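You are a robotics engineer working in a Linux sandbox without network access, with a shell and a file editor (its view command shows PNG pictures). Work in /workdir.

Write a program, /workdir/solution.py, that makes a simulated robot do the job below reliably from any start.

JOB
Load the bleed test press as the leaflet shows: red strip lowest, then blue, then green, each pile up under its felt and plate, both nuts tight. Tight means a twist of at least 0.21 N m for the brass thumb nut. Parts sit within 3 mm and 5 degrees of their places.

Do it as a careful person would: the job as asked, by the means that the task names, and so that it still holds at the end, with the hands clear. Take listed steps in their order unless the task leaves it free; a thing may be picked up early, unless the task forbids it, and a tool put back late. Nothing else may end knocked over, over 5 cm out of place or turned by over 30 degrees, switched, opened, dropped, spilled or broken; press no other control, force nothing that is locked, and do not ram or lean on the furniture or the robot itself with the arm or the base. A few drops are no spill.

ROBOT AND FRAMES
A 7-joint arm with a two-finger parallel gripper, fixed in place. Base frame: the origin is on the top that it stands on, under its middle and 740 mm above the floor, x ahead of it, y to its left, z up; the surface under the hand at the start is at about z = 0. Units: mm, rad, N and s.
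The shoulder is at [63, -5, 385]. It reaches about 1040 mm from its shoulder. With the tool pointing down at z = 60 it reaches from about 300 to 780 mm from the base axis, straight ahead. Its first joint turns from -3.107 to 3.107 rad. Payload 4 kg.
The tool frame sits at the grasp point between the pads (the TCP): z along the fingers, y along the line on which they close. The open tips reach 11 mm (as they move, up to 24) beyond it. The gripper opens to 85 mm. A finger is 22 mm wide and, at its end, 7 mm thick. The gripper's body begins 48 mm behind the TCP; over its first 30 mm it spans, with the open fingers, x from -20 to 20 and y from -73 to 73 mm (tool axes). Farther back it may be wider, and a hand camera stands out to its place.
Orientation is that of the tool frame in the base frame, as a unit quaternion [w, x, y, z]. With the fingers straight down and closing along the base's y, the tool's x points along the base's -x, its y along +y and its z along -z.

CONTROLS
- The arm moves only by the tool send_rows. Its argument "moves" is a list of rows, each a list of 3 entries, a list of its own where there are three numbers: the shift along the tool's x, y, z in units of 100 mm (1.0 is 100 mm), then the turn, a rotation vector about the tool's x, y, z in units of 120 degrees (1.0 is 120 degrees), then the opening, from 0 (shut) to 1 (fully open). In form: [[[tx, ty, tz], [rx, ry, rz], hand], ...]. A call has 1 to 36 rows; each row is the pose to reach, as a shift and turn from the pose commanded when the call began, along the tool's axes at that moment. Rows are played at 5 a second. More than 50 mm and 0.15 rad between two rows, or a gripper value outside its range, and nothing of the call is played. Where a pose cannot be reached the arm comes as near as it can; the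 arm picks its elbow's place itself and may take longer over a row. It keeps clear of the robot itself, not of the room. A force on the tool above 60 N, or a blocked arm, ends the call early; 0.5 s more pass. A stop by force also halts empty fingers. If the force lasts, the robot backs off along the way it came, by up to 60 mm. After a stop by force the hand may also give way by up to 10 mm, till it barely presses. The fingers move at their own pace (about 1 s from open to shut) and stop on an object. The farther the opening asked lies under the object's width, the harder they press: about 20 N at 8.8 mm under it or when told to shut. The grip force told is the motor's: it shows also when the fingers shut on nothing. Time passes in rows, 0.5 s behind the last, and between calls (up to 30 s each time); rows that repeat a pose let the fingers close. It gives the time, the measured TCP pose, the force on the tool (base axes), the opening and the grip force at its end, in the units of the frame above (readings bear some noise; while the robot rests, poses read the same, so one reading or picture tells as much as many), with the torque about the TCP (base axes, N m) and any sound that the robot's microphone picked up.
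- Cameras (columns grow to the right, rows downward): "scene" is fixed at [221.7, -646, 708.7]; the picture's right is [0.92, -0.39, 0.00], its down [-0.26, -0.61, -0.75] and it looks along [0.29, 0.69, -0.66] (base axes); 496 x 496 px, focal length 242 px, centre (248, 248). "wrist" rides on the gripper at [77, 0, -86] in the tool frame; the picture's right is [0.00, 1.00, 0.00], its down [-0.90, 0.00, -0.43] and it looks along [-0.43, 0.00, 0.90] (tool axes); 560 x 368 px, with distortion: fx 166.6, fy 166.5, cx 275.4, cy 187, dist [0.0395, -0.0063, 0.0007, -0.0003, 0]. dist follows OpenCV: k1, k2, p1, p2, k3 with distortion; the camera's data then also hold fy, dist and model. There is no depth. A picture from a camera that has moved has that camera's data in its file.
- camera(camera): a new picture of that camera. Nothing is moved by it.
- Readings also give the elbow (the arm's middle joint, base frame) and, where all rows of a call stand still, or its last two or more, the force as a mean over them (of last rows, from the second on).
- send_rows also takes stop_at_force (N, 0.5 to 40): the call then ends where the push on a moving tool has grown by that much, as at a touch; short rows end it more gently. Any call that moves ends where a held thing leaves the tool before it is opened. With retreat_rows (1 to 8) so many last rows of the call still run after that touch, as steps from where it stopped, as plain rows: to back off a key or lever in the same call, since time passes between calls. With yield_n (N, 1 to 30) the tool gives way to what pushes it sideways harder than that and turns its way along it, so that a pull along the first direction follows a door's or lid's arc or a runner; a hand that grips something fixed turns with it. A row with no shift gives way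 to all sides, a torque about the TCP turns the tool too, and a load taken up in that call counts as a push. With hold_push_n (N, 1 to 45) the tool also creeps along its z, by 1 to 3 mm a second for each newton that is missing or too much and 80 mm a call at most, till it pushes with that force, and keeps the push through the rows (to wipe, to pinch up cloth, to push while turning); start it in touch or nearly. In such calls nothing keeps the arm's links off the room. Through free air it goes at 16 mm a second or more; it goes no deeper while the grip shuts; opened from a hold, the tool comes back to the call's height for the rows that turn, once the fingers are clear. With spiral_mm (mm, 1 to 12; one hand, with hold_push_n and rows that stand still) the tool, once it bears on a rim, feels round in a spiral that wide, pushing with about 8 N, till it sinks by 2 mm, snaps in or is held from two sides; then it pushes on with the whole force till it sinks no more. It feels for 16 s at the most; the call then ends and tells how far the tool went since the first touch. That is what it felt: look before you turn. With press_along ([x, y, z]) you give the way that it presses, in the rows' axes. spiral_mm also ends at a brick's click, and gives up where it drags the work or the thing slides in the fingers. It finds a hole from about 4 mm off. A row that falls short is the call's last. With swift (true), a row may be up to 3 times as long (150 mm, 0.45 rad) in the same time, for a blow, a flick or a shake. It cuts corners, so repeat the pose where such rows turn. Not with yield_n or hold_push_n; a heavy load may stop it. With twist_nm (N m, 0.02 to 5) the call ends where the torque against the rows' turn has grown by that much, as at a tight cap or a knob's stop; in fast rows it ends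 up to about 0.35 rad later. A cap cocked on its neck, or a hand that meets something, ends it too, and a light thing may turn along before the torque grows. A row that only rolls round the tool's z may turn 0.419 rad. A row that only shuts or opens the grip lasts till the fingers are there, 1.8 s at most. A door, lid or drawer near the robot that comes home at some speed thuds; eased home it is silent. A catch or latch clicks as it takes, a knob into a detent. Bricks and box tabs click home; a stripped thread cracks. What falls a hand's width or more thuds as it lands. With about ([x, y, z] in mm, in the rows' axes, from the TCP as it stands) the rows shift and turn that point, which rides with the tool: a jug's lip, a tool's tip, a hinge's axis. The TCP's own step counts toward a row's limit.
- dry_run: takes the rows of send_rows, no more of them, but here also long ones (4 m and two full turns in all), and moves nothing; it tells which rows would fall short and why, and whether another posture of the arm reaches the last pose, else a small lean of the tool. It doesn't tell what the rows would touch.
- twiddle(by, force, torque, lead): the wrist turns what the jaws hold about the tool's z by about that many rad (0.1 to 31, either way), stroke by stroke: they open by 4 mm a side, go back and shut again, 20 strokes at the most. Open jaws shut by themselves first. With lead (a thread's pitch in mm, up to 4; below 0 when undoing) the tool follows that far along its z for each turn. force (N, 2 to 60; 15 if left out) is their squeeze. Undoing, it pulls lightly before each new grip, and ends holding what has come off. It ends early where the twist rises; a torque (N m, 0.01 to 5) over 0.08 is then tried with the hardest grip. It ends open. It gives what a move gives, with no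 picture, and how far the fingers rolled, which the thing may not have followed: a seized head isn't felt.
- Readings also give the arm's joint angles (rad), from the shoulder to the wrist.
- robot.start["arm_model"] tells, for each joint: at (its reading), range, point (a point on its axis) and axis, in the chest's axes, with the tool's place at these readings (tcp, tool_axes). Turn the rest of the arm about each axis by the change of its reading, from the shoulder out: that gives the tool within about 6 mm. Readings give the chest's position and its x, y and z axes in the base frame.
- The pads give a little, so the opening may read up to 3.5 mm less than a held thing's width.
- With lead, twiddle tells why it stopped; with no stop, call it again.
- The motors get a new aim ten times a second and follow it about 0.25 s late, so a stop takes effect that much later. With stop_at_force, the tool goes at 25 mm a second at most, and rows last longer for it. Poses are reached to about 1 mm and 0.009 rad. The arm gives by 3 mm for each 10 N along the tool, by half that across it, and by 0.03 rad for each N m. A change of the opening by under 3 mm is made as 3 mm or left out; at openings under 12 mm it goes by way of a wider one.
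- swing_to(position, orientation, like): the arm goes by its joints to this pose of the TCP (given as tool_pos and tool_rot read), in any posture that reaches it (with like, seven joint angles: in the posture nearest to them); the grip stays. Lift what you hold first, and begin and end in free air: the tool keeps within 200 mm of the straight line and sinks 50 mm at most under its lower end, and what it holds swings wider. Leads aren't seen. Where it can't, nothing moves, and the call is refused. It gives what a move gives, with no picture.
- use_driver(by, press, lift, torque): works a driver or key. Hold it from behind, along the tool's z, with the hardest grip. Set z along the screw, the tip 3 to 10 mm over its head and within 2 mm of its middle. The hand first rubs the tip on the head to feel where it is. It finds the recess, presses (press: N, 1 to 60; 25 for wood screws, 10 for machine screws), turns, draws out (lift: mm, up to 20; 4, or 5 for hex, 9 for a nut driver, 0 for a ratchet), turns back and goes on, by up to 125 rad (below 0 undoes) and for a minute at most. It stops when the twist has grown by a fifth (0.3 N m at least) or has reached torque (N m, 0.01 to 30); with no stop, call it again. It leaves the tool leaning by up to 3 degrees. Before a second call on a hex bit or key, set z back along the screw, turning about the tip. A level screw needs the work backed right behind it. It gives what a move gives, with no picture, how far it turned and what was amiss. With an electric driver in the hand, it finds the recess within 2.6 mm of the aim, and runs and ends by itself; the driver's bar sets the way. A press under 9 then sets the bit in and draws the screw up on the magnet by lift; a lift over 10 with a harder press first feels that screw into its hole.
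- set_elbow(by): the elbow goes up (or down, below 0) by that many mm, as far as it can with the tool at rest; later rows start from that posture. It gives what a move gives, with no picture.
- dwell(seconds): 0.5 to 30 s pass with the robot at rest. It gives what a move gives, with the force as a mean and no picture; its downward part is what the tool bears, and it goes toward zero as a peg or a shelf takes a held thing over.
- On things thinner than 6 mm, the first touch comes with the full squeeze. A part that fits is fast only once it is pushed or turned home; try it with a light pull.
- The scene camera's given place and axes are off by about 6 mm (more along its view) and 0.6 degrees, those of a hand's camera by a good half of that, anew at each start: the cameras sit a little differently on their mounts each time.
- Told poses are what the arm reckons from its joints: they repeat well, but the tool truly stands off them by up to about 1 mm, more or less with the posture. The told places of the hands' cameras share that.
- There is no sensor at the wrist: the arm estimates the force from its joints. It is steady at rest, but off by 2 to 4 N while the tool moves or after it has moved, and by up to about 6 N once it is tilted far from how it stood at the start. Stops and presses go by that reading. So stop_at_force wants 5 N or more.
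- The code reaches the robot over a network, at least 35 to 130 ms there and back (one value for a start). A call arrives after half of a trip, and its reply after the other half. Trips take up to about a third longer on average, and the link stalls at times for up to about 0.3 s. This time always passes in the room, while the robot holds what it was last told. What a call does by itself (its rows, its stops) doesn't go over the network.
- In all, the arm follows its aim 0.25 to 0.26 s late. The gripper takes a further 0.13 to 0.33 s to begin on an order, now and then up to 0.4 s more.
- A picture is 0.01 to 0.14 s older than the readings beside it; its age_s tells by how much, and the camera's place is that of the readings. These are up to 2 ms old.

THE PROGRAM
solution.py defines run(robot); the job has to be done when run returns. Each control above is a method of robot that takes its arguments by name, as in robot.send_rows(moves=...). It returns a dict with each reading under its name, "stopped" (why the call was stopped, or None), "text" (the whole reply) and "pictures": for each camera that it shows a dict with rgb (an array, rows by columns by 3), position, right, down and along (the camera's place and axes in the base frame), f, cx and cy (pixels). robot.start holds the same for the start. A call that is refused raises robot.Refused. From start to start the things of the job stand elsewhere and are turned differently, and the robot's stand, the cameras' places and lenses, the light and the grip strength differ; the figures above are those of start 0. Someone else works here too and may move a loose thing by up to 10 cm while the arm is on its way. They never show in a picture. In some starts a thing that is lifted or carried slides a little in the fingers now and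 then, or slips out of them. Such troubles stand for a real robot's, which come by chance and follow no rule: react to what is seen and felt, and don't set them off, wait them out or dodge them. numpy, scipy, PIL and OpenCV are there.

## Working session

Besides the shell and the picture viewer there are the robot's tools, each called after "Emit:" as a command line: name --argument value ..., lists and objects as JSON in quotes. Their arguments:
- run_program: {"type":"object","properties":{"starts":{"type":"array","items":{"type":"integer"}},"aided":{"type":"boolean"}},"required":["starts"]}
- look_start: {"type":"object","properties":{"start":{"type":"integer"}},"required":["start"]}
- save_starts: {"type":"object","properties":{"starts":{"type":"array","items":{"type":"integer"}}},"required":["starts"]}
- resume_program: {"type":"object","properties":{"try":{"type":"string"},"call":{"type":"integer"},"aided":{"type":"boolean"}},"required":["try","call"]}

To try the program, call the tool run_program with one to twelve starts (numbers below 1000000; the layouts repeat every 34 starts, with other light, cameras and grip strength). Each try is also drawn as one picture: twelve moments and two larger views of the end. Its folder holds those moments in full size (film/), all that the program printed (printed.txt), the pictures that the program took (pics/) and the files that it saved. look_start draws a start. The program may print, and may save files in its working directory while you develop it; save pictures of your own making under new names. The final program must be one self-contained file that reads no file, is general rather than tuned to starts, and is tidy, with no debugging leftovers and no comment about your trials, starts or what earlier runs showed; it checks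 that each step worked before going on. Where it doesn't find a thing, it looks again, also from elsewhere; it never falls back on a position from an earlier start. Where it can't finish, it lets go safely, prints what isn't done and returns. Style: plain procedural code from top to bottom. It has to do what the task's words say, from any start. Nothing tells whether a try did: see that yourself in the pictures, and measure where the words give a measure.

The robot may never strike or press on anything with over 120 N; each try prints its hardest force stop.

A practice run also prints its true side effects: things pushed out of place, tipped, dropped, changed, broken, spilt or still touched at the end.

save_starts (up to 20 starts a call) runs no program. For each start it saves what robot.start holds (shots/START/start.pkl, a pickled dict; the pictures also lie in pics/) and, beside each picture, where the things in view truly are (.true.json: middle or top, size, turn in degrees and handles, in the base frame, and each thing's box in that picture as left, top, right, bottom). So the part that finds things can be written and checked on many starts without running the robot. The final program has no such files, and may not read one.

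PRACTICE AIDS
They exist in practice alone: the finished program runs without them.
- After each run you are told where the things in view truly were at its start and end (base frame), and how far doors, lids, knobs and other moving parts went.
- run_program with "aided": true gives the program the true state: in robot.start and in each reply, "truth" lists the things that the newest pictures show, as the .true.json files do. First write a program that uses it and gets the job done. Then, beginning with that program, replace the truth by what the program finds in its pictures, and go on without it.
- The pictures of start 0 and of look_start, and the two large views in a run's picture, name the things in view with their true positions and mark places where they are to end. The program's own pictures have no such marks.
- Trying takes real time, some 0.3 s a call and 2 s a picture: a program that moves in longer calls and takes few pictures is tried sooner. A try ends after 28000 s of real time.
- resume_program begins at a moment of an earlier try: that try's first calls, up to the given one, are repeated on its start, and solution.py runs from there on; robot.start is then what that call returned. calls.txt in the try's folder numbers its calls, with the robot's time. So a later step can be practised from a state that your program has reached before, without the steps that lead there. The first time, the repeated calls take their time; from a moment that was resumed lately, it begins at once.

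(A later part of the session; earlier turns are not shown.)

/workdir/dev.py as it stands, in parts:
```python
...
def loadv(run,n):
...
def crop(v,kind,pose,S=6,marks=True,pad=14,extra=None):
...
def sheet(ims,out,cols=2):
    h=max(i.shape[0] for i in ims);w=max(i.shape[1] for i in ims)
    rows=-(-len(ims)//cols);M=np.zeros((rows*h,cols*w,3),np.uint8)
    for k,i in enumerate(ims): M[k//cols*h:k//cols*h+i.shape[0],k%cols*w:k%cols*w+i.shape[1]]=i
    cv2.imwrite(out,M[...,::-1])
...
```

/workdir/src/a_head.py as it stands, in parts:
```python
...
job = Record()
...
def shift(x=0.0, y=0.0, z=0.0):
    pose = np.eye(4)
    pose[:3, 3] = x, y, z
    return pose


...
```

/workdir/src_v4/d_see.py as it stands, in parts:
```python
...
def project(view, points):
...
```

Emit:
run_program --starts '[3,11,20,23]' --aided true

```text
start 3: the program ran to its end; ended at 642 s after 275 calls; force stops 0; side effects: none; picture: runs/026_start3/film.png
truly, at the start (base frame, mm): red carpet strip middle [626.0, 109.0, 23.0], turned 3.0 degrees; white felt pad middle [754.0, 38.0, 19.0], turned 3.0 degrees; clear press plate middle [201.0, 20.0, 20.0], turned 5.0 degrees; blue carpet strip middle [622.0, 187.0, 23.0], turned 3.0 degrees; white felt pad middle [750.0, 115.0, 19.0], turned 3.0 degrees; clear press plate middle [194.0, 110.0, 20.0], turned 5.0 degrees; green carpet strip middle [630.0, 31.0, 23.0], turned 3.0 degrees; white felt pad middle [746.0, 193.0, 19.0], turned 3.0 degrees; clear press plate middle [187.0, 200.0, 20.0], turned 5.0 degrees; blue pressure bar middle [424.0, 274.0, 13.0], turned -147.0 degrees; brass thumb nut middle [323.0, 15.0, 8.0], turned -2.0 degrees; brass thumb nut middle [393.0, 56.0, 8.0], turned 7.0 degrees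; leaflet middle [443.0, 455.0, 133.0], turned -1.0 degrees; bleed test press middle [430.0, 150.0, 55.0], turned 0.0 degrees; plate board middle [194.0, 110.0, 9.0], turned 5.0 degrees
truly, at the end (base frame, mm): red carpet strip middle [626.0, 109.0, 23.0], turned 3.0 degrees; white felt pad middle [754.0, 38.0, 19.0], turned 3.0 degrees; clear press plate middle [201.0, 20.0, 20.0], turned 5.0 degrees; blue carpet strip middle [622.0, 187.0, 23.0], turned 3.0 degrees; white felt pad middle [750.0, 115.0, 19.0], turned 3.0 degrees; clear press plate middle [194.0, 110.0, 20.0], turned 5.0 degrees; green carpet strip middle [630.0, 31.0, 23.0], turned 3.0 degrees; white felt pad middle [746.0, 193.0, 19.0], turned 3.0 degrees; clear press plate middle [187.0, 200.0, 20.0], turned 5.0 degrees; blue pressure bar middle [424.0, 274.0, 13.0], turned -147.0 degrees; brass thumb nut middle [323.0, 15.0, 8.0], turned -2.0 degrees; brass thumb nut middle [402.0, 215.0, 14.0], turned 32.0 degrees; bleed test press middle [430.0, 150.0, 55.0], turned 0.0 degrees; leaflet middle [443.0, 455.0, 133.0], turned -1.0 degrees; plate board middle [194.0, 110.0, 9.0], turned 5.0 degrees; specimen board middle [688.0, 112.0, 9.0], turned 3.0 degrees
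t=642

start 11: the program ran to its end; ended at 667 s after 269 calls; force stops 0; side effects: press nut1 was dropped, not set down; picture: runs/026_start11/film.png
truly, at the start (base frame, mm): red carpet strip middle [602.0, 177.0, 23.0], turned -2.0 degrees; white felt pad middle [724.0, 96.0, 19.0], turned -2.0 degrees; clear press plate middle [212.0, 133.0, 20.0], turned 10.0 degrees; blue carpet strip middle [605.0, 255.0, 23.0], turned -2.0 degrees; white felt pad middle [726.0, 174.0, 19.0], turned -2.0 degrees; clear press plate middle [195.0, 221.0, 20.0], turned 10.0 degrees; green carpet strip middle [600.0, 99.0, 23.0], turned -2.0 degrees; white felt pad middle [728.0, 252.0, 19.0], turned -2.0 degrees; clear press plate middle [179.0, 310.0, 20.0], turned 10.0 degrees; blue pressure bar middle [460.0, 338.0, 13.0], turned 4.0 degrees; brass thumb nut middle [435.0, 121.0, 8.0], turned 178.0 degrees; brass thumb nut middle [342.0, 360.0, 8.0], turned -155.0 degrees; bleed test press middle [430.0, 250.0, 55.0], turned 0.0 degrees; specimen board middle [664.0, 176.0, 9.0], turned -2.0 degrees; leaflet middle [440.0, 550.0, 133.0], turned -5.0 degrees
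truly, at the end (base frame, mm): red carpet strip middle [602.0, 177.0, 23.0], turned -2.0 degrees; white felt pad middle [724.0, 96.0, 19.0], turned -2.0 degrees; clear press plate middle [212.0, 133.0, 20.0], turned 10.0 degrees; blue carpet strip middle [605.0, 255.0, 23.0], turned -2.0 degrees; white felt pad middle [726.0, 174.0, 19.0], turned -2.0 degrees; clear press plate middle [195.0, 221.0, 20.0], turned 10.0 degrees; green carpet strip middle [600.0, 99.0, 23.0], turned -2.0 degrees; white felt pad middle [728.0, 252.0, 19.0], turned -2.0 degrees; clear press plate middle [179.0, 310.0, 20.0], turned 10.0 degrees; blue pressure bar middle [460.0, 338.0, 13.0], turned 4.0 degrees; brass thumb nut middle [435.0, 121.0, 8.0], turned 178.0 degrees; brass thumb nut middle [504.0, 0.0, 11.0], turned 124.0 degrees; specimen board middle [664.0, 176.0, 9.0], turned -2.0 degrees; bleed test press middle [430.0, 250.0, 55.0], turned 0.0 degrees; strip holder middle [628.0, -310.0, 33.0], turned -90.0 degrees; strip holder middle [686.0, -310.0, 33.0], turned -90.0 degrees
t=667

start 20: the program ran to its end; ended at 676 s after 268 calls; force stops 0; side effects: press nut0 was dropped, not set down; picture: runs/026_start20/film.png
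truly, at the start (base frame, mm): red carpet strip middle [132.0, -642.0, 23.0], turned -114.0 degrees; white felt pad middle [10.0, -724.0, 19.0], turned -114.0 degrees; clear press plate middle [32.0, -250.0, 20.0], turned -86.0 degrees; blue carpet strip middle [203.0, -674.0, 23.0], turned -114.0 degrees; white felt pad middle [81.0, -756.0, 19.0], turned -114.0 degrees; clear press plate middle [122.0, -244.0, 20.0], turned -86.0 degrees; green carpet strip middle [61.0, -610.0, 23.0], turned -114.0 degrees; white felt pad middle [153.0, -788.0, 19.0], turned -114.0 degrees; clear press plate middle [212.0, -238.0, 20.0], turned -86.0 degrees; blue pressure bar middle [322.0, -452.0, 13.0], turned -75.0 degrees; brass thumb nut middle [103.0, -407.0, 8.0], turned -165.0 degrees; brass thumb nut middle [10.0, -487.0, 8.0], turned -175.0 degrees; strip holder middle [-360.0, -628.0, 33.0], turned -180.0 degrees; strip holder middle [-360.0, -686.0, 33.0], turned -180.0 degrees; blue fade strip middle [-465.0, -628.0, 56.0], turned -180.0 degrees
truly, at the end (base frame, mm): red carpet strip middle [132.0, -642.0, 23.0], turned -114.0 degrees; white felt pad middle [10.0, -724.0, 19.0], turned -114.0 degrees; clear press plate middle [32.0, -250.0, 20.0], turned -86.0 degrees; blue carpet strip middle [203.0, -674.0, 23.0], turned -114.0 degrees; white felt pad middle [81.0, -756.0, 19.0], turned -114.0 degrees; clear press plate middle [122.0, -244.0, 20.0], turned -86.0 degrees; green carpet strip middle [61.0, -610.0, 23.0], turned -114.0 degrees; white felt pad middle [153.0, -788.0, 19.0], turned -114.0 degrees; clear press plate middle [212.0, -238.0, 20.0], turned -86.0 degrees; blue pressure bar middle [322.0, -452.0, 13.0], turned -75.0 degrees; brass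 thumb nut middle [-50.0, -499.0, 8.0], turned 14.0 degrees; brass thumb nut middle [10.0, -487.0, 8.0], turned -175.0 degrees; specimen board middle [107.0, -699.0, 9.0], turned -114.0 degrees; bleed test press middle [200.0, -430.0, 55.0], turned -90.0 degrees; plate board middle [122.0, -244.0, 9.0], turned -86.0 degrees; strip holder middle [-360.0, -628.0, 33.0], turned -180.0 degrees
t=676

start 23: the program ran to its end; ended at 652 s after 271 calls; force stops 0; side effects: press nut1 was dropped, not set down; picture: runs/026_start23/film.png
truly, at the start (base frame, mm): red carpet strip middle [593.0, 212.0, 23.0], turned -2.0 degrees; white felt pad middle [715.0, 130.0, 19.0], turned -2.0 degrees; clear press plate middle [221.0, 40.0, 20.0], turned 10.0 degrees; blue carpet strip middle [596.0, 290.0, 23.0], turned -2.0 degrees; white felt pad middle [717.0, 208.0, 19.0], turned -2.0 degrees; clear press plate middle [206.0, 128.0, 20.0], turned 10.0 degrees; green carpet strip middle [591.0, 134.0, 23.0], turned -2.0 degrees; white felt pad middle [720.0, 286.0, 19.0], turned -2.0 degrees; clear press plate middle [190.0, 217.0, 20.0], turned 10.0 degrees; blue pressure bar middle [295.0, 299.0, 13.0], turned -4.0 degrees; brass thumb nut middle [420.0, -7.0, 8.0], turned 127.0 degrees; brass thumb nut middle [500.0, 1.0, 8.0], turned 107.0 degrees; leaflet middle [413.0, 485.0, 133.0], turned -4.0 degrees; bleed test press middle [430.0, 200.0, 55.0], turned 0.0 degrees; plate board middle [206.0, 128.0, 9.0], turned 10.0 degrees
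truly, at the end (base frame, mm): red carpet strip middle [593.0, 212.0, 23.0], turned -2.0 degrees; white felt pad middle [715.0, 130.0, 19.0], turned -2.0 degrees; clear press plate middle [221.0, 40.0, 20.0], turned 10.0 degrees; blue carpet strip middle [596.0, 290.0, 23.0], turned -2.0 degrees; white felt pad middle [717.0, 208.0, 19.0], turned -2.0 degrees; clear press plate middle [206.0, 128.0, 20.0], turned 10.0 degrees; green carpet strip middle [591.0, 134.0, 23.0], turned -2.0 degrees; white felt pad middle [720.0, 286.0, 19.0], turned -2.0 degrees; clear press plate middle [189.0, 219.0, 20.0], turned 13.0 degrees; blue pressure bar middle [295.0, 299.0, 13.0], turned -4.0 degrees; brass thumb nut middle [420.0, -7.0, 8.0], turned 127.0 degrees; brass thumb nut middle [274.0, 195.0, 14.0], turned 115.0 degrees; plate board middle [206.0, 128.0, 9.0], turned 10.0 degrees; bleed test press middle [430.0, 200.0, 55.0], turned 0.0 degrees; leaflet middle [413.0, 485.0, 133.0], turned -4.0 degrees; specimen board middle [655.0, 210.0, 9.0], turned -2.0 degrees
t=651
```

```bash
cd /workdir; for s in 3 11 20 23; do echo == $s; grep -E "DROP|NUTSEARCH|TAKE|SETDOWN|STOP|PICK|SOUND" runs/026_start$s/log.txt | cut -c1-170; done
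```

```text
== 3
  96.9 PICK nut True op 27.7 grip 37.0 tip 3.6
  98.4   STOP None (387.6 55.2 155.9 y-0.3 t18.5) F [1.9, -0.4, -0.2] T 0.03 op 27.7 REACH ['_run', 'run']
 100.2   SOUND thud
 100.2 DROP (396.7 55.3 129.9 y-0.3 t18.3)
 140.5 NUTSEARCH [399.3  50.7   8. ] tilt 0 az 0 TRUE [([408.0, -33.0, 8.0], 0)] v 17
 144.2 PICK nut False op 44.6 grip 0.1 
 184.1 NUTSEARCH [408.5 -33.1   8. ] tilt 0 az 0 TRUE [([408.0, -33.0, 8.0], 0)] v 23
 201.7 PICK nut True op 27.7 grip 37.3 tip 3.6
 206.1   SOUND thud
 206.1 DROP (488.7 32.2 132.1 y-0.2 t10.7)
 244.3 NUTSEARCH [363.4  10.4  84.2] tilt 90 az -90 TRUE [([323.0, 15.0, 8.0], 0)] v 30
 285.1 NUTSEARCH none
 362.2 NUTSEARCH [401.9 216.   14. ] tilt 90 az -60 TRUE [([402.0, 215.0, 14.0], 90)] v 47
 404.4 NUTSEARCH [401.8 216.   14. ] tilt 90 az -60 TRUE [([402.0, 215.0, 14.0], 90)] v 52
 431.8 NUTSEARCH [402.1 215.9  14. ] tilt 90 az -60 TRUE [([402.0, 215.0, 14.0], 90)] v 56
 457.0 NUTSEARCH [402.2 215.8  14. ] tilt 90 az -60 TRUE [([402.0, 215.0, 14.0], 90)] v 60
 496.8 NUTSEARCH [402.  216.1  14. ] tilt 90 az -60 TRUE [([402.0, 215.0, 14.0], 90)] v 65
 524.4 NUTSEARCH [402.  215.9  14. ] tilt 90 az -60 TRUE [([402.0, 215.0, 14.0], 90)] v 69
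 555.4 NUTSEARCH [401.7 215.7  14. ] tilt 90 az -60 TRUE [([402.0, 215.0, 14.0], 90)] v 74
 583.0 NUTSEARCH [402.1 216.   14. ] tilt 90 az -60 TRUE [([402.0, 215.0, 14.0], 90)] v 78
 614.5 NUTSEARCH [402.  215.9  14. ] tilt 90 az -60 TRUE [([402.0, 215.0, 14.0], 90)] v 83
 642.2 NUTSEARCH [402.2 216.   14. ] tilt 90 az -60 TRUE [([402.0, 215.0, 14.0], 90)] v 87
== 11
  93.7 PICK nut True op 27.5 grip 22.5 tip 2.9
  97.0   SOUND thud
  97.0 DROP (340.0 359.5 132.4 y59.9 t20.4)
 136.3 NUTSEARCH [363.2 393.1   8. ] tilt 180 az 0 TRUE [([363.0, 393.0, 8.0], 180)] v 17
 177.7 SETDOWN nut cost 4 (500.4 0.6 0.5 y-29.8 t0.1) planned (500.6 0.0 0.0 y-30.0 t0.0)
 216.1 NUTSEARCH [493.5   4.6   8. ] tilt 180 az 0 TRUE [([493.0, 5.0, 8.0], 180)] v 22
 264.5 SETDOWN nut cost 4 (501.4 1.3 0.6 y-30.1 t0.2) planned (500.6 0.0 0.0 y-30.0 t0.0)
 302.4 NUTSEARCH [498.9   1.4  14. ] tilt 90 az -30 TRUE [([499.0, 1.0, 14.0], 90)] v 27
 348.3 SETDOWN nut cost 3 (501.0 -0.5 1.3 y29.9 t0.2) planned (500.6 0.0 -0.0 y30.0 t0.0)
 386.1 NUTSEARCH [500.9  -0.3   8. ] tilt 0 az 0 TRUE [([501.0, 0.0, 8.0], 0)] v 32
 403.9 PICK nut True op 27.5 grip 22.6 tip 2.6
 408.8   SOUND thud
 408.8 DROP (489.7 131.9 132.0 y0.2 t20.7)
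 446.2 NUTSEARCH [485.2 132.7   8. ] tilt 0 az 0 TRUE [([485.0, 133.0, 8.0], 0)] v 39
 461.3 PICK nut True op 26.8 grip 25.7 tip 2.8
 464.4   SOUND thud
 464.4 DROP (486.4 134.9 132.8 y30.2 t21.3)
 502.8 NUTSEARCH [481.3 135.3  10.6] tilt 41 az -140 TRUE [([481.0, 135.0, 11.0], 45)] v 46
 546.1 SETDOWN nut cost 0 (501.3 0.7 0.8 y0.1 t0.5) planned (500.6 0.0 -0.0 y0.0 t0.0)
 584.1 NUTSEARCH [504.7   3.3  10.6] tilt 41 az 180 TRUE [([505.0, 3.0, 11.0], 46)] v 51
 628.2 SETDOWN nut cost 0 (500.6 -0.4 1.6 y0.1 t0.3) planned (500.6 0.0 0.0 y0.0 t0.0)
 667.4 NUTSEARCH [503.7  -0.2  10.6] tilt 41 az 180 TRUE [([504.0, 0.0, 11.0], 46)] v 56
== 20
  98.7 PICK nut True op 26.9 grip 19.0 tip 3.3
 102.3   SOUND thud
 102.3 DROP (102.2 -405.3 131.9 y-90.2 t24.7)
 142.6 NUTSEARCH [ 104.3 -409.3    8. ] tilt 0 az 0 TRUE [([104.0, -409.0, 8.0], 0)] v 17
 158.1 PICK nut True op 27.5 grip 17.9 tip 2.5
 161.2   STOP None (81.9 -362.5 155.7 y-90.4 t24.2) F [-0.4, 0.4, -0.4] T -0.33 op 27.5 REACH ['_run', 'run']
 163.2   SOUND thud
 163.2 DROP (81.9 -373.1 131.6 y-90.4 t24.2)
 203.2 NUTSEARCH [  67.  -414.3    8. ] tilt 180 az 0 TRUE [([67.0, -414.0, 8.0], 180)] v 24
 248.4 SETDOWN nut cost 4 (59.2 -429.4 0.6 y-59.9 t0.2) planned (59.5 -429.4 -0.0 y-60.2 t0.0)
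 287.8 NUTSEARCH [  54.  -430.2   14. ] tilt 90 az -60 TRUE [([54.0, -430.0, 14.0], 90)] v 29
 337.8 SETDOWN nut cost 0 (-50.8 -499.0 0.6 y-90.3 t0.2) planned (-50.8 -498.9 0.0 y-90.2 t0.0)
 377.8 NUTSEARCH [ -50.9 -499.6    8. ] tilt 0 az 0 TRUE [([-51.0, -500.0, 8.0], 0)] v 34
 395.0 PICK nut True op 27.2 grip 21.0 tip 3.7
 398.3   SOUND thud
 398.3 DROP (-50.5 -497.8 132.2 y-90.1 t20.5)
 438.2 NUTSEARCH [ -49.9 -505.4    8. ] tilt 0 az 0 TRUE [([-50.0, -505.0, 8.0], 0)] v 41
 454.9 PICK nut True op 27.2 grip 18.1 tip 2.8
 460.1   SOUND thud
 460.1 DROP (81.7 -372.2 132.0 y-90.2 t11.6)
 499.6 NUTSEARCH [  43.5 -397.8    8. ] tilt 180 az 0 TRUE [([44.0, -398.0, 8.0], 180)] v 48
 547.4 SETDOWN nut cost 4 (59.8 -428.9 0.9 y-60.3 t0.1) planned (59.5 -429.4 -0.0 y-60.2 t0.0)
 587.1 NUTSEARCH [  55.7 -428.3   14. ] tilt 90 az -60 TRUE [([56.0, -429.0, 14.0], 90)] v 53
 636.0 SETDOWN nut cost 0 (-49.8 -498.7 0.4 y-90.4 t0.3) planned (-50.8 -498.9 -0.0 y-90.2 t0.0)
 676.1 NUTSEARCH [ -50.1 -498.6    8. ] tilt 0 az 0 TRUE [([-50.0, -499.0, 8.0], 0)] v 58
== 23
  94.9 PICK nut True op 27.2 grip 18.4 tip 3.3
  98.6 DROP (501.9 0.5 131.7 y-0.2 t32.3)
 137.8 NUTSEARCH [531.7   2.    8. ] tilt 180 az 0 TRUE [([531.0, 2.0, 8.0], 180)] v 17
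 185.7 SETDOWN nut cost 3 (500.4 -50.0 0.8 y29.9 t0.3) planned (500.9 -50.0 0.0 y29.9 t0.0)
 224.2 NUTSEARCH [497.2 -46.9  14. ] tilt 90 az 30 TRUE [([496.0, -46.0, 14.0], 90)] v 22
 269.3 SETDOWN nut cost 3 (501.3 4.7 -0.1 y29.8 t0.1) planned (500.9 5.0 -0.0 y29.9 t0.0)
 306.2 NUTSEARCH [501.4   5.1   8. ] tilt 0 az 0 TRUE [([500.0, 5.0, 8.0], 0)] v 27
 323.8 PICK nut True op 27.7 grip 19.2 tip 3.0
 328.6   SOUND thud
 328.6 DROP (490.0 82.1 132.2 y-0.3 t24.0)
 367.1 NUTSEARCH [492.5  63.7   8. ] tilt 0 az 0 TRUE [([491.0, 64.0, 8.0], 0)] v 34
 382.8 PICK nut True op 27.7 grip 19.9 tip 3.7
 385.5   SOUND thud
 385.5 DROP (490.7 63.7 131.8 y0.0 t5.2)
 409.6 NUTSEARCH none
 484.5 NUTSEARCH [275.2 196.6  14. ] tilt 90 az -150 TRUE [([274.0, 195.0, 14.0], 90)] v 53
 526.3 NUTSEARCH [275.3 196.9  14. ] tilt 90 az -150 TRUE [([274.0, 195.0, 14.0], 90)] v 58
 568.0 NUTSEARCH [275.3 196.8  14. ] tilt 90 az -150 TRUE [([274.0, 195.0, 14.0], 90)] v 63
 609.8 NUTSEARCH [275.3 196.   14. ] tilt 90 az -160 TRUE [([274.0, 195.0, 14.0], 90)] v 68
 651.5 NUTSEARCH [275.4 196.7  14. ] tilt 90 az -150 TRUE [([274.0, 195.0, 14.0], 90)] v 73
```

```bash
cd /workdir && python3 - <<'EOF'
from dev import *
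ims=[]
for n in (42,43,44,45,46,47,48,49,50,51,52,53,54,55,56):
    v=loadv((26,11),n)
    t=min([t for t in v.truth if 'nut' in t['name']],key=lambda t:np.linalg.norm(t['centre']-job.tool[:3,3]))
    T=shift(*t['centre'])@shift(z=-8)
    im=crop(v,'nut',T,S=6,pad=6,marks=False)
    a,b=project(v,np.array([t['centre'],np.add(t['centre'],[10,0,0])]))
    d=(b-a)/np.linalg.norm(b-a)*25
    cv2.arrowedLine(im,(35,45),(int(35+d[0]),int(45+d[1])),(255,0,0),2)
    ims.append(im)
    if n in (46,51,56): print(t)
sheet(ims,'pics/a.png',5)
EOF
awk '$1>500 && $1<550' runs/026_start11/log.txt | cut -c1-200; awk '$2>=500 && $2<548' runs/026_start11/calls.txt | cut -c1-150 | head -5; head -3 runs/026_start11/calls.txt
```

```text
{'name': 'brass thumb nut', 'centre': [481.0, 135.0, 11.0], 'size': [28.0, 28.0, 16.0], 'yaw': 157.0, 'tilt': 45, 'foot_top_z': [-8.0, 31.0]}
{'name': 'brass thumb nut', 'centre': [505.0, 3.0, 11.0], 'size': [28.0, 28.0, 16.0], 'yaw': 120.0, 'tilt': 46, 'foot_top_z': [-9.0, 31.0]}
{'name': 'brass thumb nut', 'centre': [504.0, 0.0, 11.0], 'size': [28.0, 28.0, 16.0], 'yaw': 124.0, 'tilt': 46, 'foot_top_z': [-9.0, 31.0]}
 502.8 NUTSEARCH [481.3 135.3  10.6] tilt 41 az -140 TRUE [([481.0, 135.0, 11.0], 45)] v 46
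 534.5   TRAVEL True (494.9 0.0 163.1 y0.0 t159.8) want [-0.   0.5 -0.   2.2  0.   0.   0. ] got [ 0.   0.5  0.   2.2 -0.3  0.   0.3]
 546.1 SETDOWN nut cost 0 (501.3 0.7 0.8 y0.1 t0.5) planned (500.6 0.0 -0.0 y0.0 t0.0)
203 501.0 s send_rows
204 501.1 s camera
205 502.8 s send_rows
206 505.7 s send_rows
207 508.2 s swing_to
1 1.2 s send_rows
2 8.2 s swing_to
3 8.3 s camera
```

View /workdir/pics/a.png

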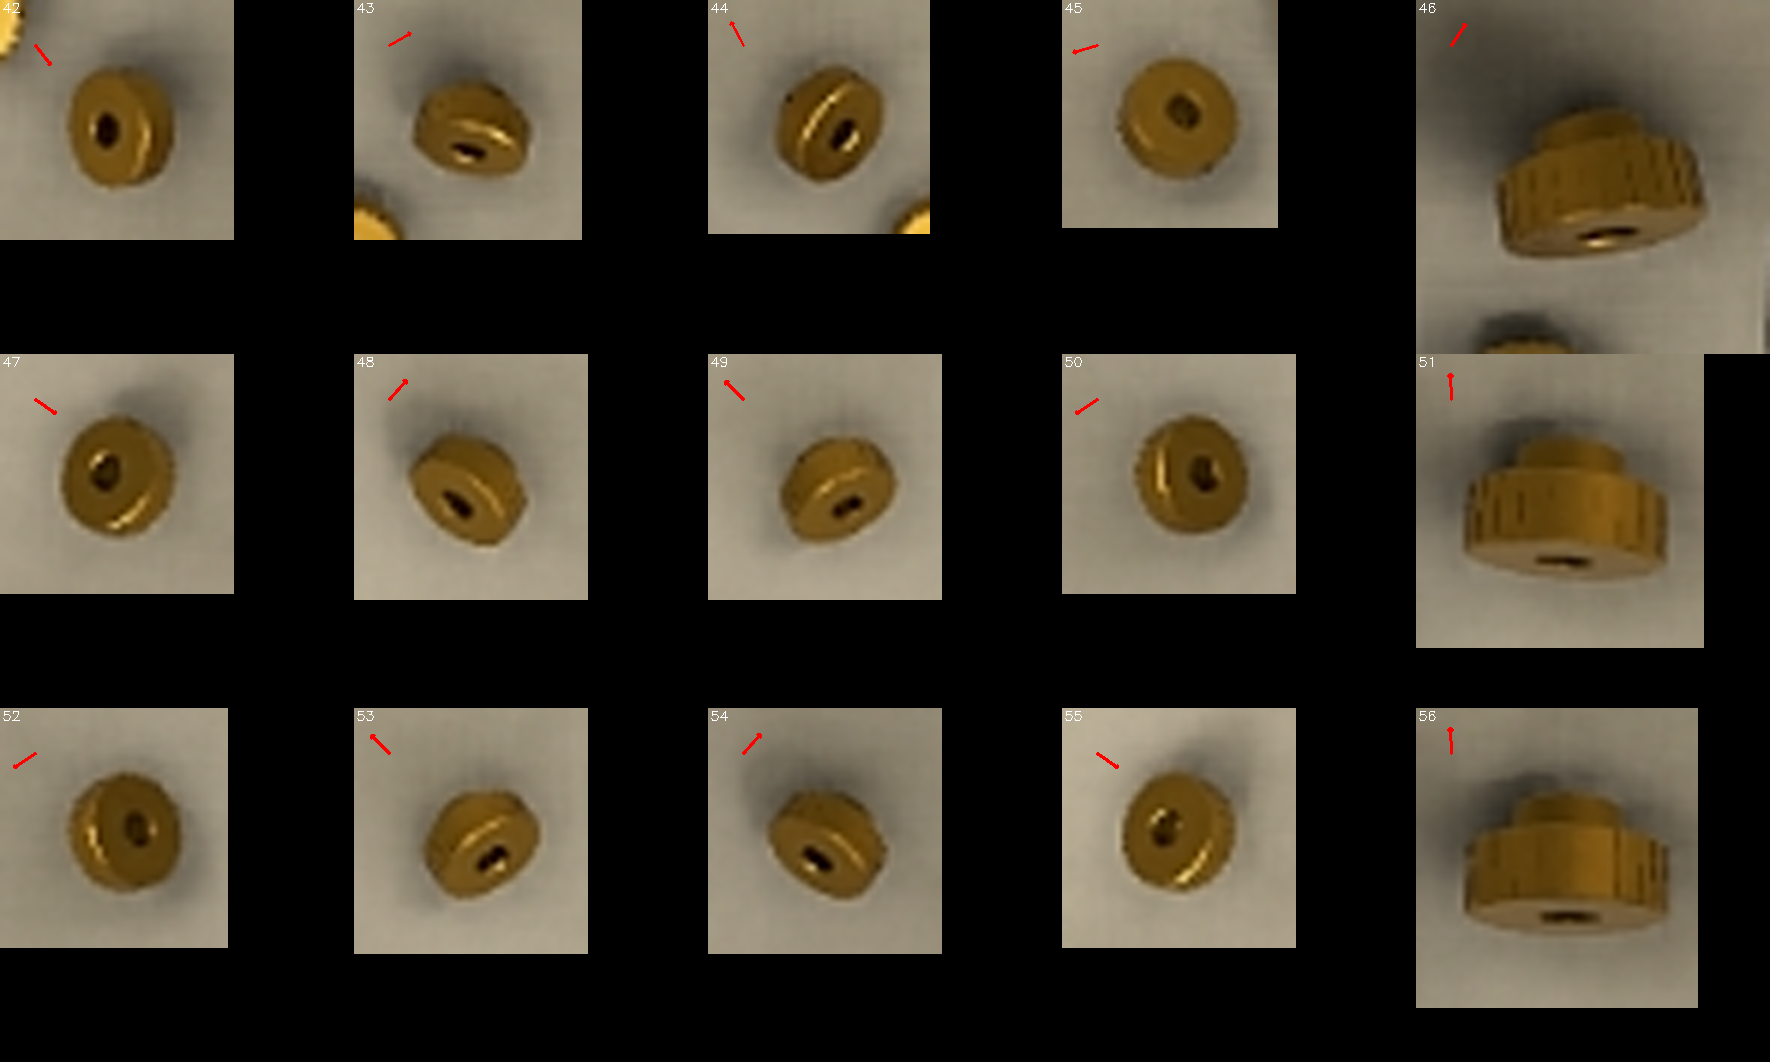

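```bash
cd /workdir && ls && wc -l src/*.py && cat build.sh && cat src/a_head.py
```

```text
build.sh
d0.npy
dev.py
devlib.py
e1.py
e2.py
e3.py
eyes.pkl
hold.pkl
kin0.py
lay.py
m1.py
m2.py
mkres.py
mont.py
nuts.py
pics
rel.py
runs
shots
solution.py
src
src_v1
src_v2
src_v3
src_v4
start0
sv.py
t1.py
t10.py
t11.py
t12.py
t13.py
t14.py
t15.py
t16.py
t17.py
t18.py
t19.py
t2.py
t20.py
t21.py
t22.py
t23.py
t24.py
t25.py
t26.py
t27.py
t28.py
t29.py
t3.py
t30.py
t4.py
t5.py
t6.py
t7.py
t8.py
t9.py
tab.py
tplan.py
tr.py
vis0.py
x1.py
x2.py
  102 src/a_head.py
  154 src/b_arm.py
   93 src/c_move.py
  138 src/d_see.py
  191 src/d_tfit.py
  109 src/e_plan.py
  518 src/f_steps.py
   72 src/z_debug.py
 1377 total
#!/bin/bash
cd /workdir; if [ "$1" = final ]; then cat src/[a-y]_*.py > solution.py; else cat src/[a-z]_*.py > solution.py; fi; python3 -c "import ast;ast.parse(open('/workdir/solution.py').read())"; wc -l solution.py
"""Load the bleed test press: strip, felt and plate three times, then the bar, then both nuts.

Lengths are in mm and angles in rad. A pose is a 4 x 4 matrix in the base frame. The frame of a
part lies in the middle of its underside, with x along its length and z up.
"""
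from types import SimpleNamespace as Record

import cv2
import numpy as np
from scipy.ndimage import gaussian_filter1d, map_coordinates
from scipy.optimize import least_squares
from scipy.spatial.transform import Rotation

BOARD, RAILS = 5, 17  # the heights of the boards, and of the rails on them that the flat parts lie on
# size: outer measures. width: what the jaws hold. tip: height of the finger tips over the underside.
# rest: height of the underside where the thing is laid out. holes: the x and z of each. rim: length, width
# and height of the top's edge as pictures show it. foot: height of the edge that they show at a near side.
STRIP = dict(size=(90, 40, 11), width=40, tip=-1.5, rest=RAILS, holes=(), rim=(88, 38.5, 10.3), foot=0.5)
KINDS = {
    "red strip": Record(**STRIP),
    "blue strip": Record(**STRIP),
    "green strip": Record(**STRIP),
    "felt": Record(size=(90, 40, 4), width=40, tip=-4, rest=RAILS, holes=(), rim=(90, 39.5, 4), foot=1.5),
    "plate": Record(size=(140, 56, 5), width=56, tip=-6.5, rest=RAILS, holes=((-58, 2), (58, 2)), rim=(140, 55.4, 5), foot=0),
    "bar": Record(size=(144, 44, 10), width=14, tip=11.5, rest=0, holes=((-58, 10), (58, 10)), rim=(144, 43.6, 10), foot=0),
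    "nut": Record(size=(28, 28, 16), width=28, tip=3, rest=0, holes=((0, 16),), rim=(27.4, 27.4, 16), foot=7.5),
    "press": Record(size=(160, 85, 18), rest=0, rim=(158, 83.4, 18)),
}
STACK = ["red strip", "felt", "plate", "blue strip", "felt", "plate", "green strip", "felt", "plate", "bar"]
POST_X, POST_TOP = 58.0, 110.0
THREAD, PITCH = 7.0, 1.25  # a nut drops on its post till it is THREAD over the bar
# The ways in which a nut comes to rest: the tilt of its axis in degrees, and how high the middle of its head then is.
NUT_RESTS = {0: 11.0, 41: 12.9, 90: 14.0, 180: 5.0}
# The cylinders that draw a nut seen from its head and from its collar: the radius, heights and shade of each.
NUT_FROM_HEAD = ((7, (0, 6), 0.7), (14, (6, 16), 0.7), (14, (16,), 1), (3.8, (16,), 0.2))
NUT_FROM_COLLAR = ((14, (6, 16), 0.7), (14, (6,), 1), (7, (0, 6), 0.5), (7, (0,), 1), (4.8, (0,), 0.2))
STROKE = 1.59  # the hand's roll in one stroke on a nut
# The twists (N m) that seat the nuts, tighten them and prove them, each with the most rounds that it is given.
TWISTS = ((0.26, 12), (0.33, 1), (0.26, 3))
TRAVEL_Z, BESIDE = 132.0, 118.0  # how high a part is carried, and how far from the press it is looked at
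LEAFLET_LEAN = np.radians(25)
# The lower drawings on the leaflet: the place of each along it and up it, its width and its height.
DRAWINGS = [(-161, 48, 50, 50), (-80, 45, 48, 44), (20, 52, 72, 64), (141, 50, 110, 60)] + [(79 * k, 131, 52, 40) for k in range(-2, 3)]
PRESS_MARK = (94.6, 44.2, 18)  # the rectangle drawn on the press
FINGER = (9.8, -9.5, 42.3, 50.4, 9.4)  # an open finger's front, rear, inner and outer side and tip
DEGREES = np.array([1, 1, 1] + [np.pi / 180] * 3)

job = Record()


# ---------------------------------------------------------------- poses

def shift(x=0.0, y=0.0, z=0.0):
    pose = np.eye(4)
    pose[:3, 3] = x, y, z
    return pose


def turn(x=0.0, y=0.0, z=0.0):
    pose = np.eye(4)
    pose[:3, :3] = Rotation.from_rotvec([x, y, z]).as_matrix()
    return pose


def nudge(sixes):
    """The pose for a shift and a turn vector, or the poses for rows of them."""
    poses = np.zeros(np.shape(sixes)[:-1] + (4, 4))
    poses[..., :3, :3] = Rotation.from_rotvec(sixes[..., 3:]).as_matrix()
    poses[..., :3, 3], poses[..., 3, 3] = sixes[..., :3], 1
    return poses


def six_of(pose):
    return np.r_[pose[:3, 3], Rotation.from_matrix(pose[:3, :3]).as_rotvec()]


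def carry(pose, points):
    return points @ np.swapaxes(pose[..., :3, :3], -1, -2) + pose[..., None, :3, 3]


def yaw_of(pose):
    return np.arctan2(pose[..., 1, 0], pose[..., 0, 0])


def wrap(angle, period=2 * np.pi):
    return (angle + period / 2) % period - period / 2


def apart(a, b):
    return np.hypot(*(a[:2, 3] - b[:2, 3]))


def distance(a, b):
    return np.linalg.norm(a[:3, 3] - b[:3, 3])


inv = np.linalg.inv
DOWN = turn(x=np.pi)
HALF_TURN = turn(z=np.pi)
NO_LOAD = np.zeros((0, 4))
```

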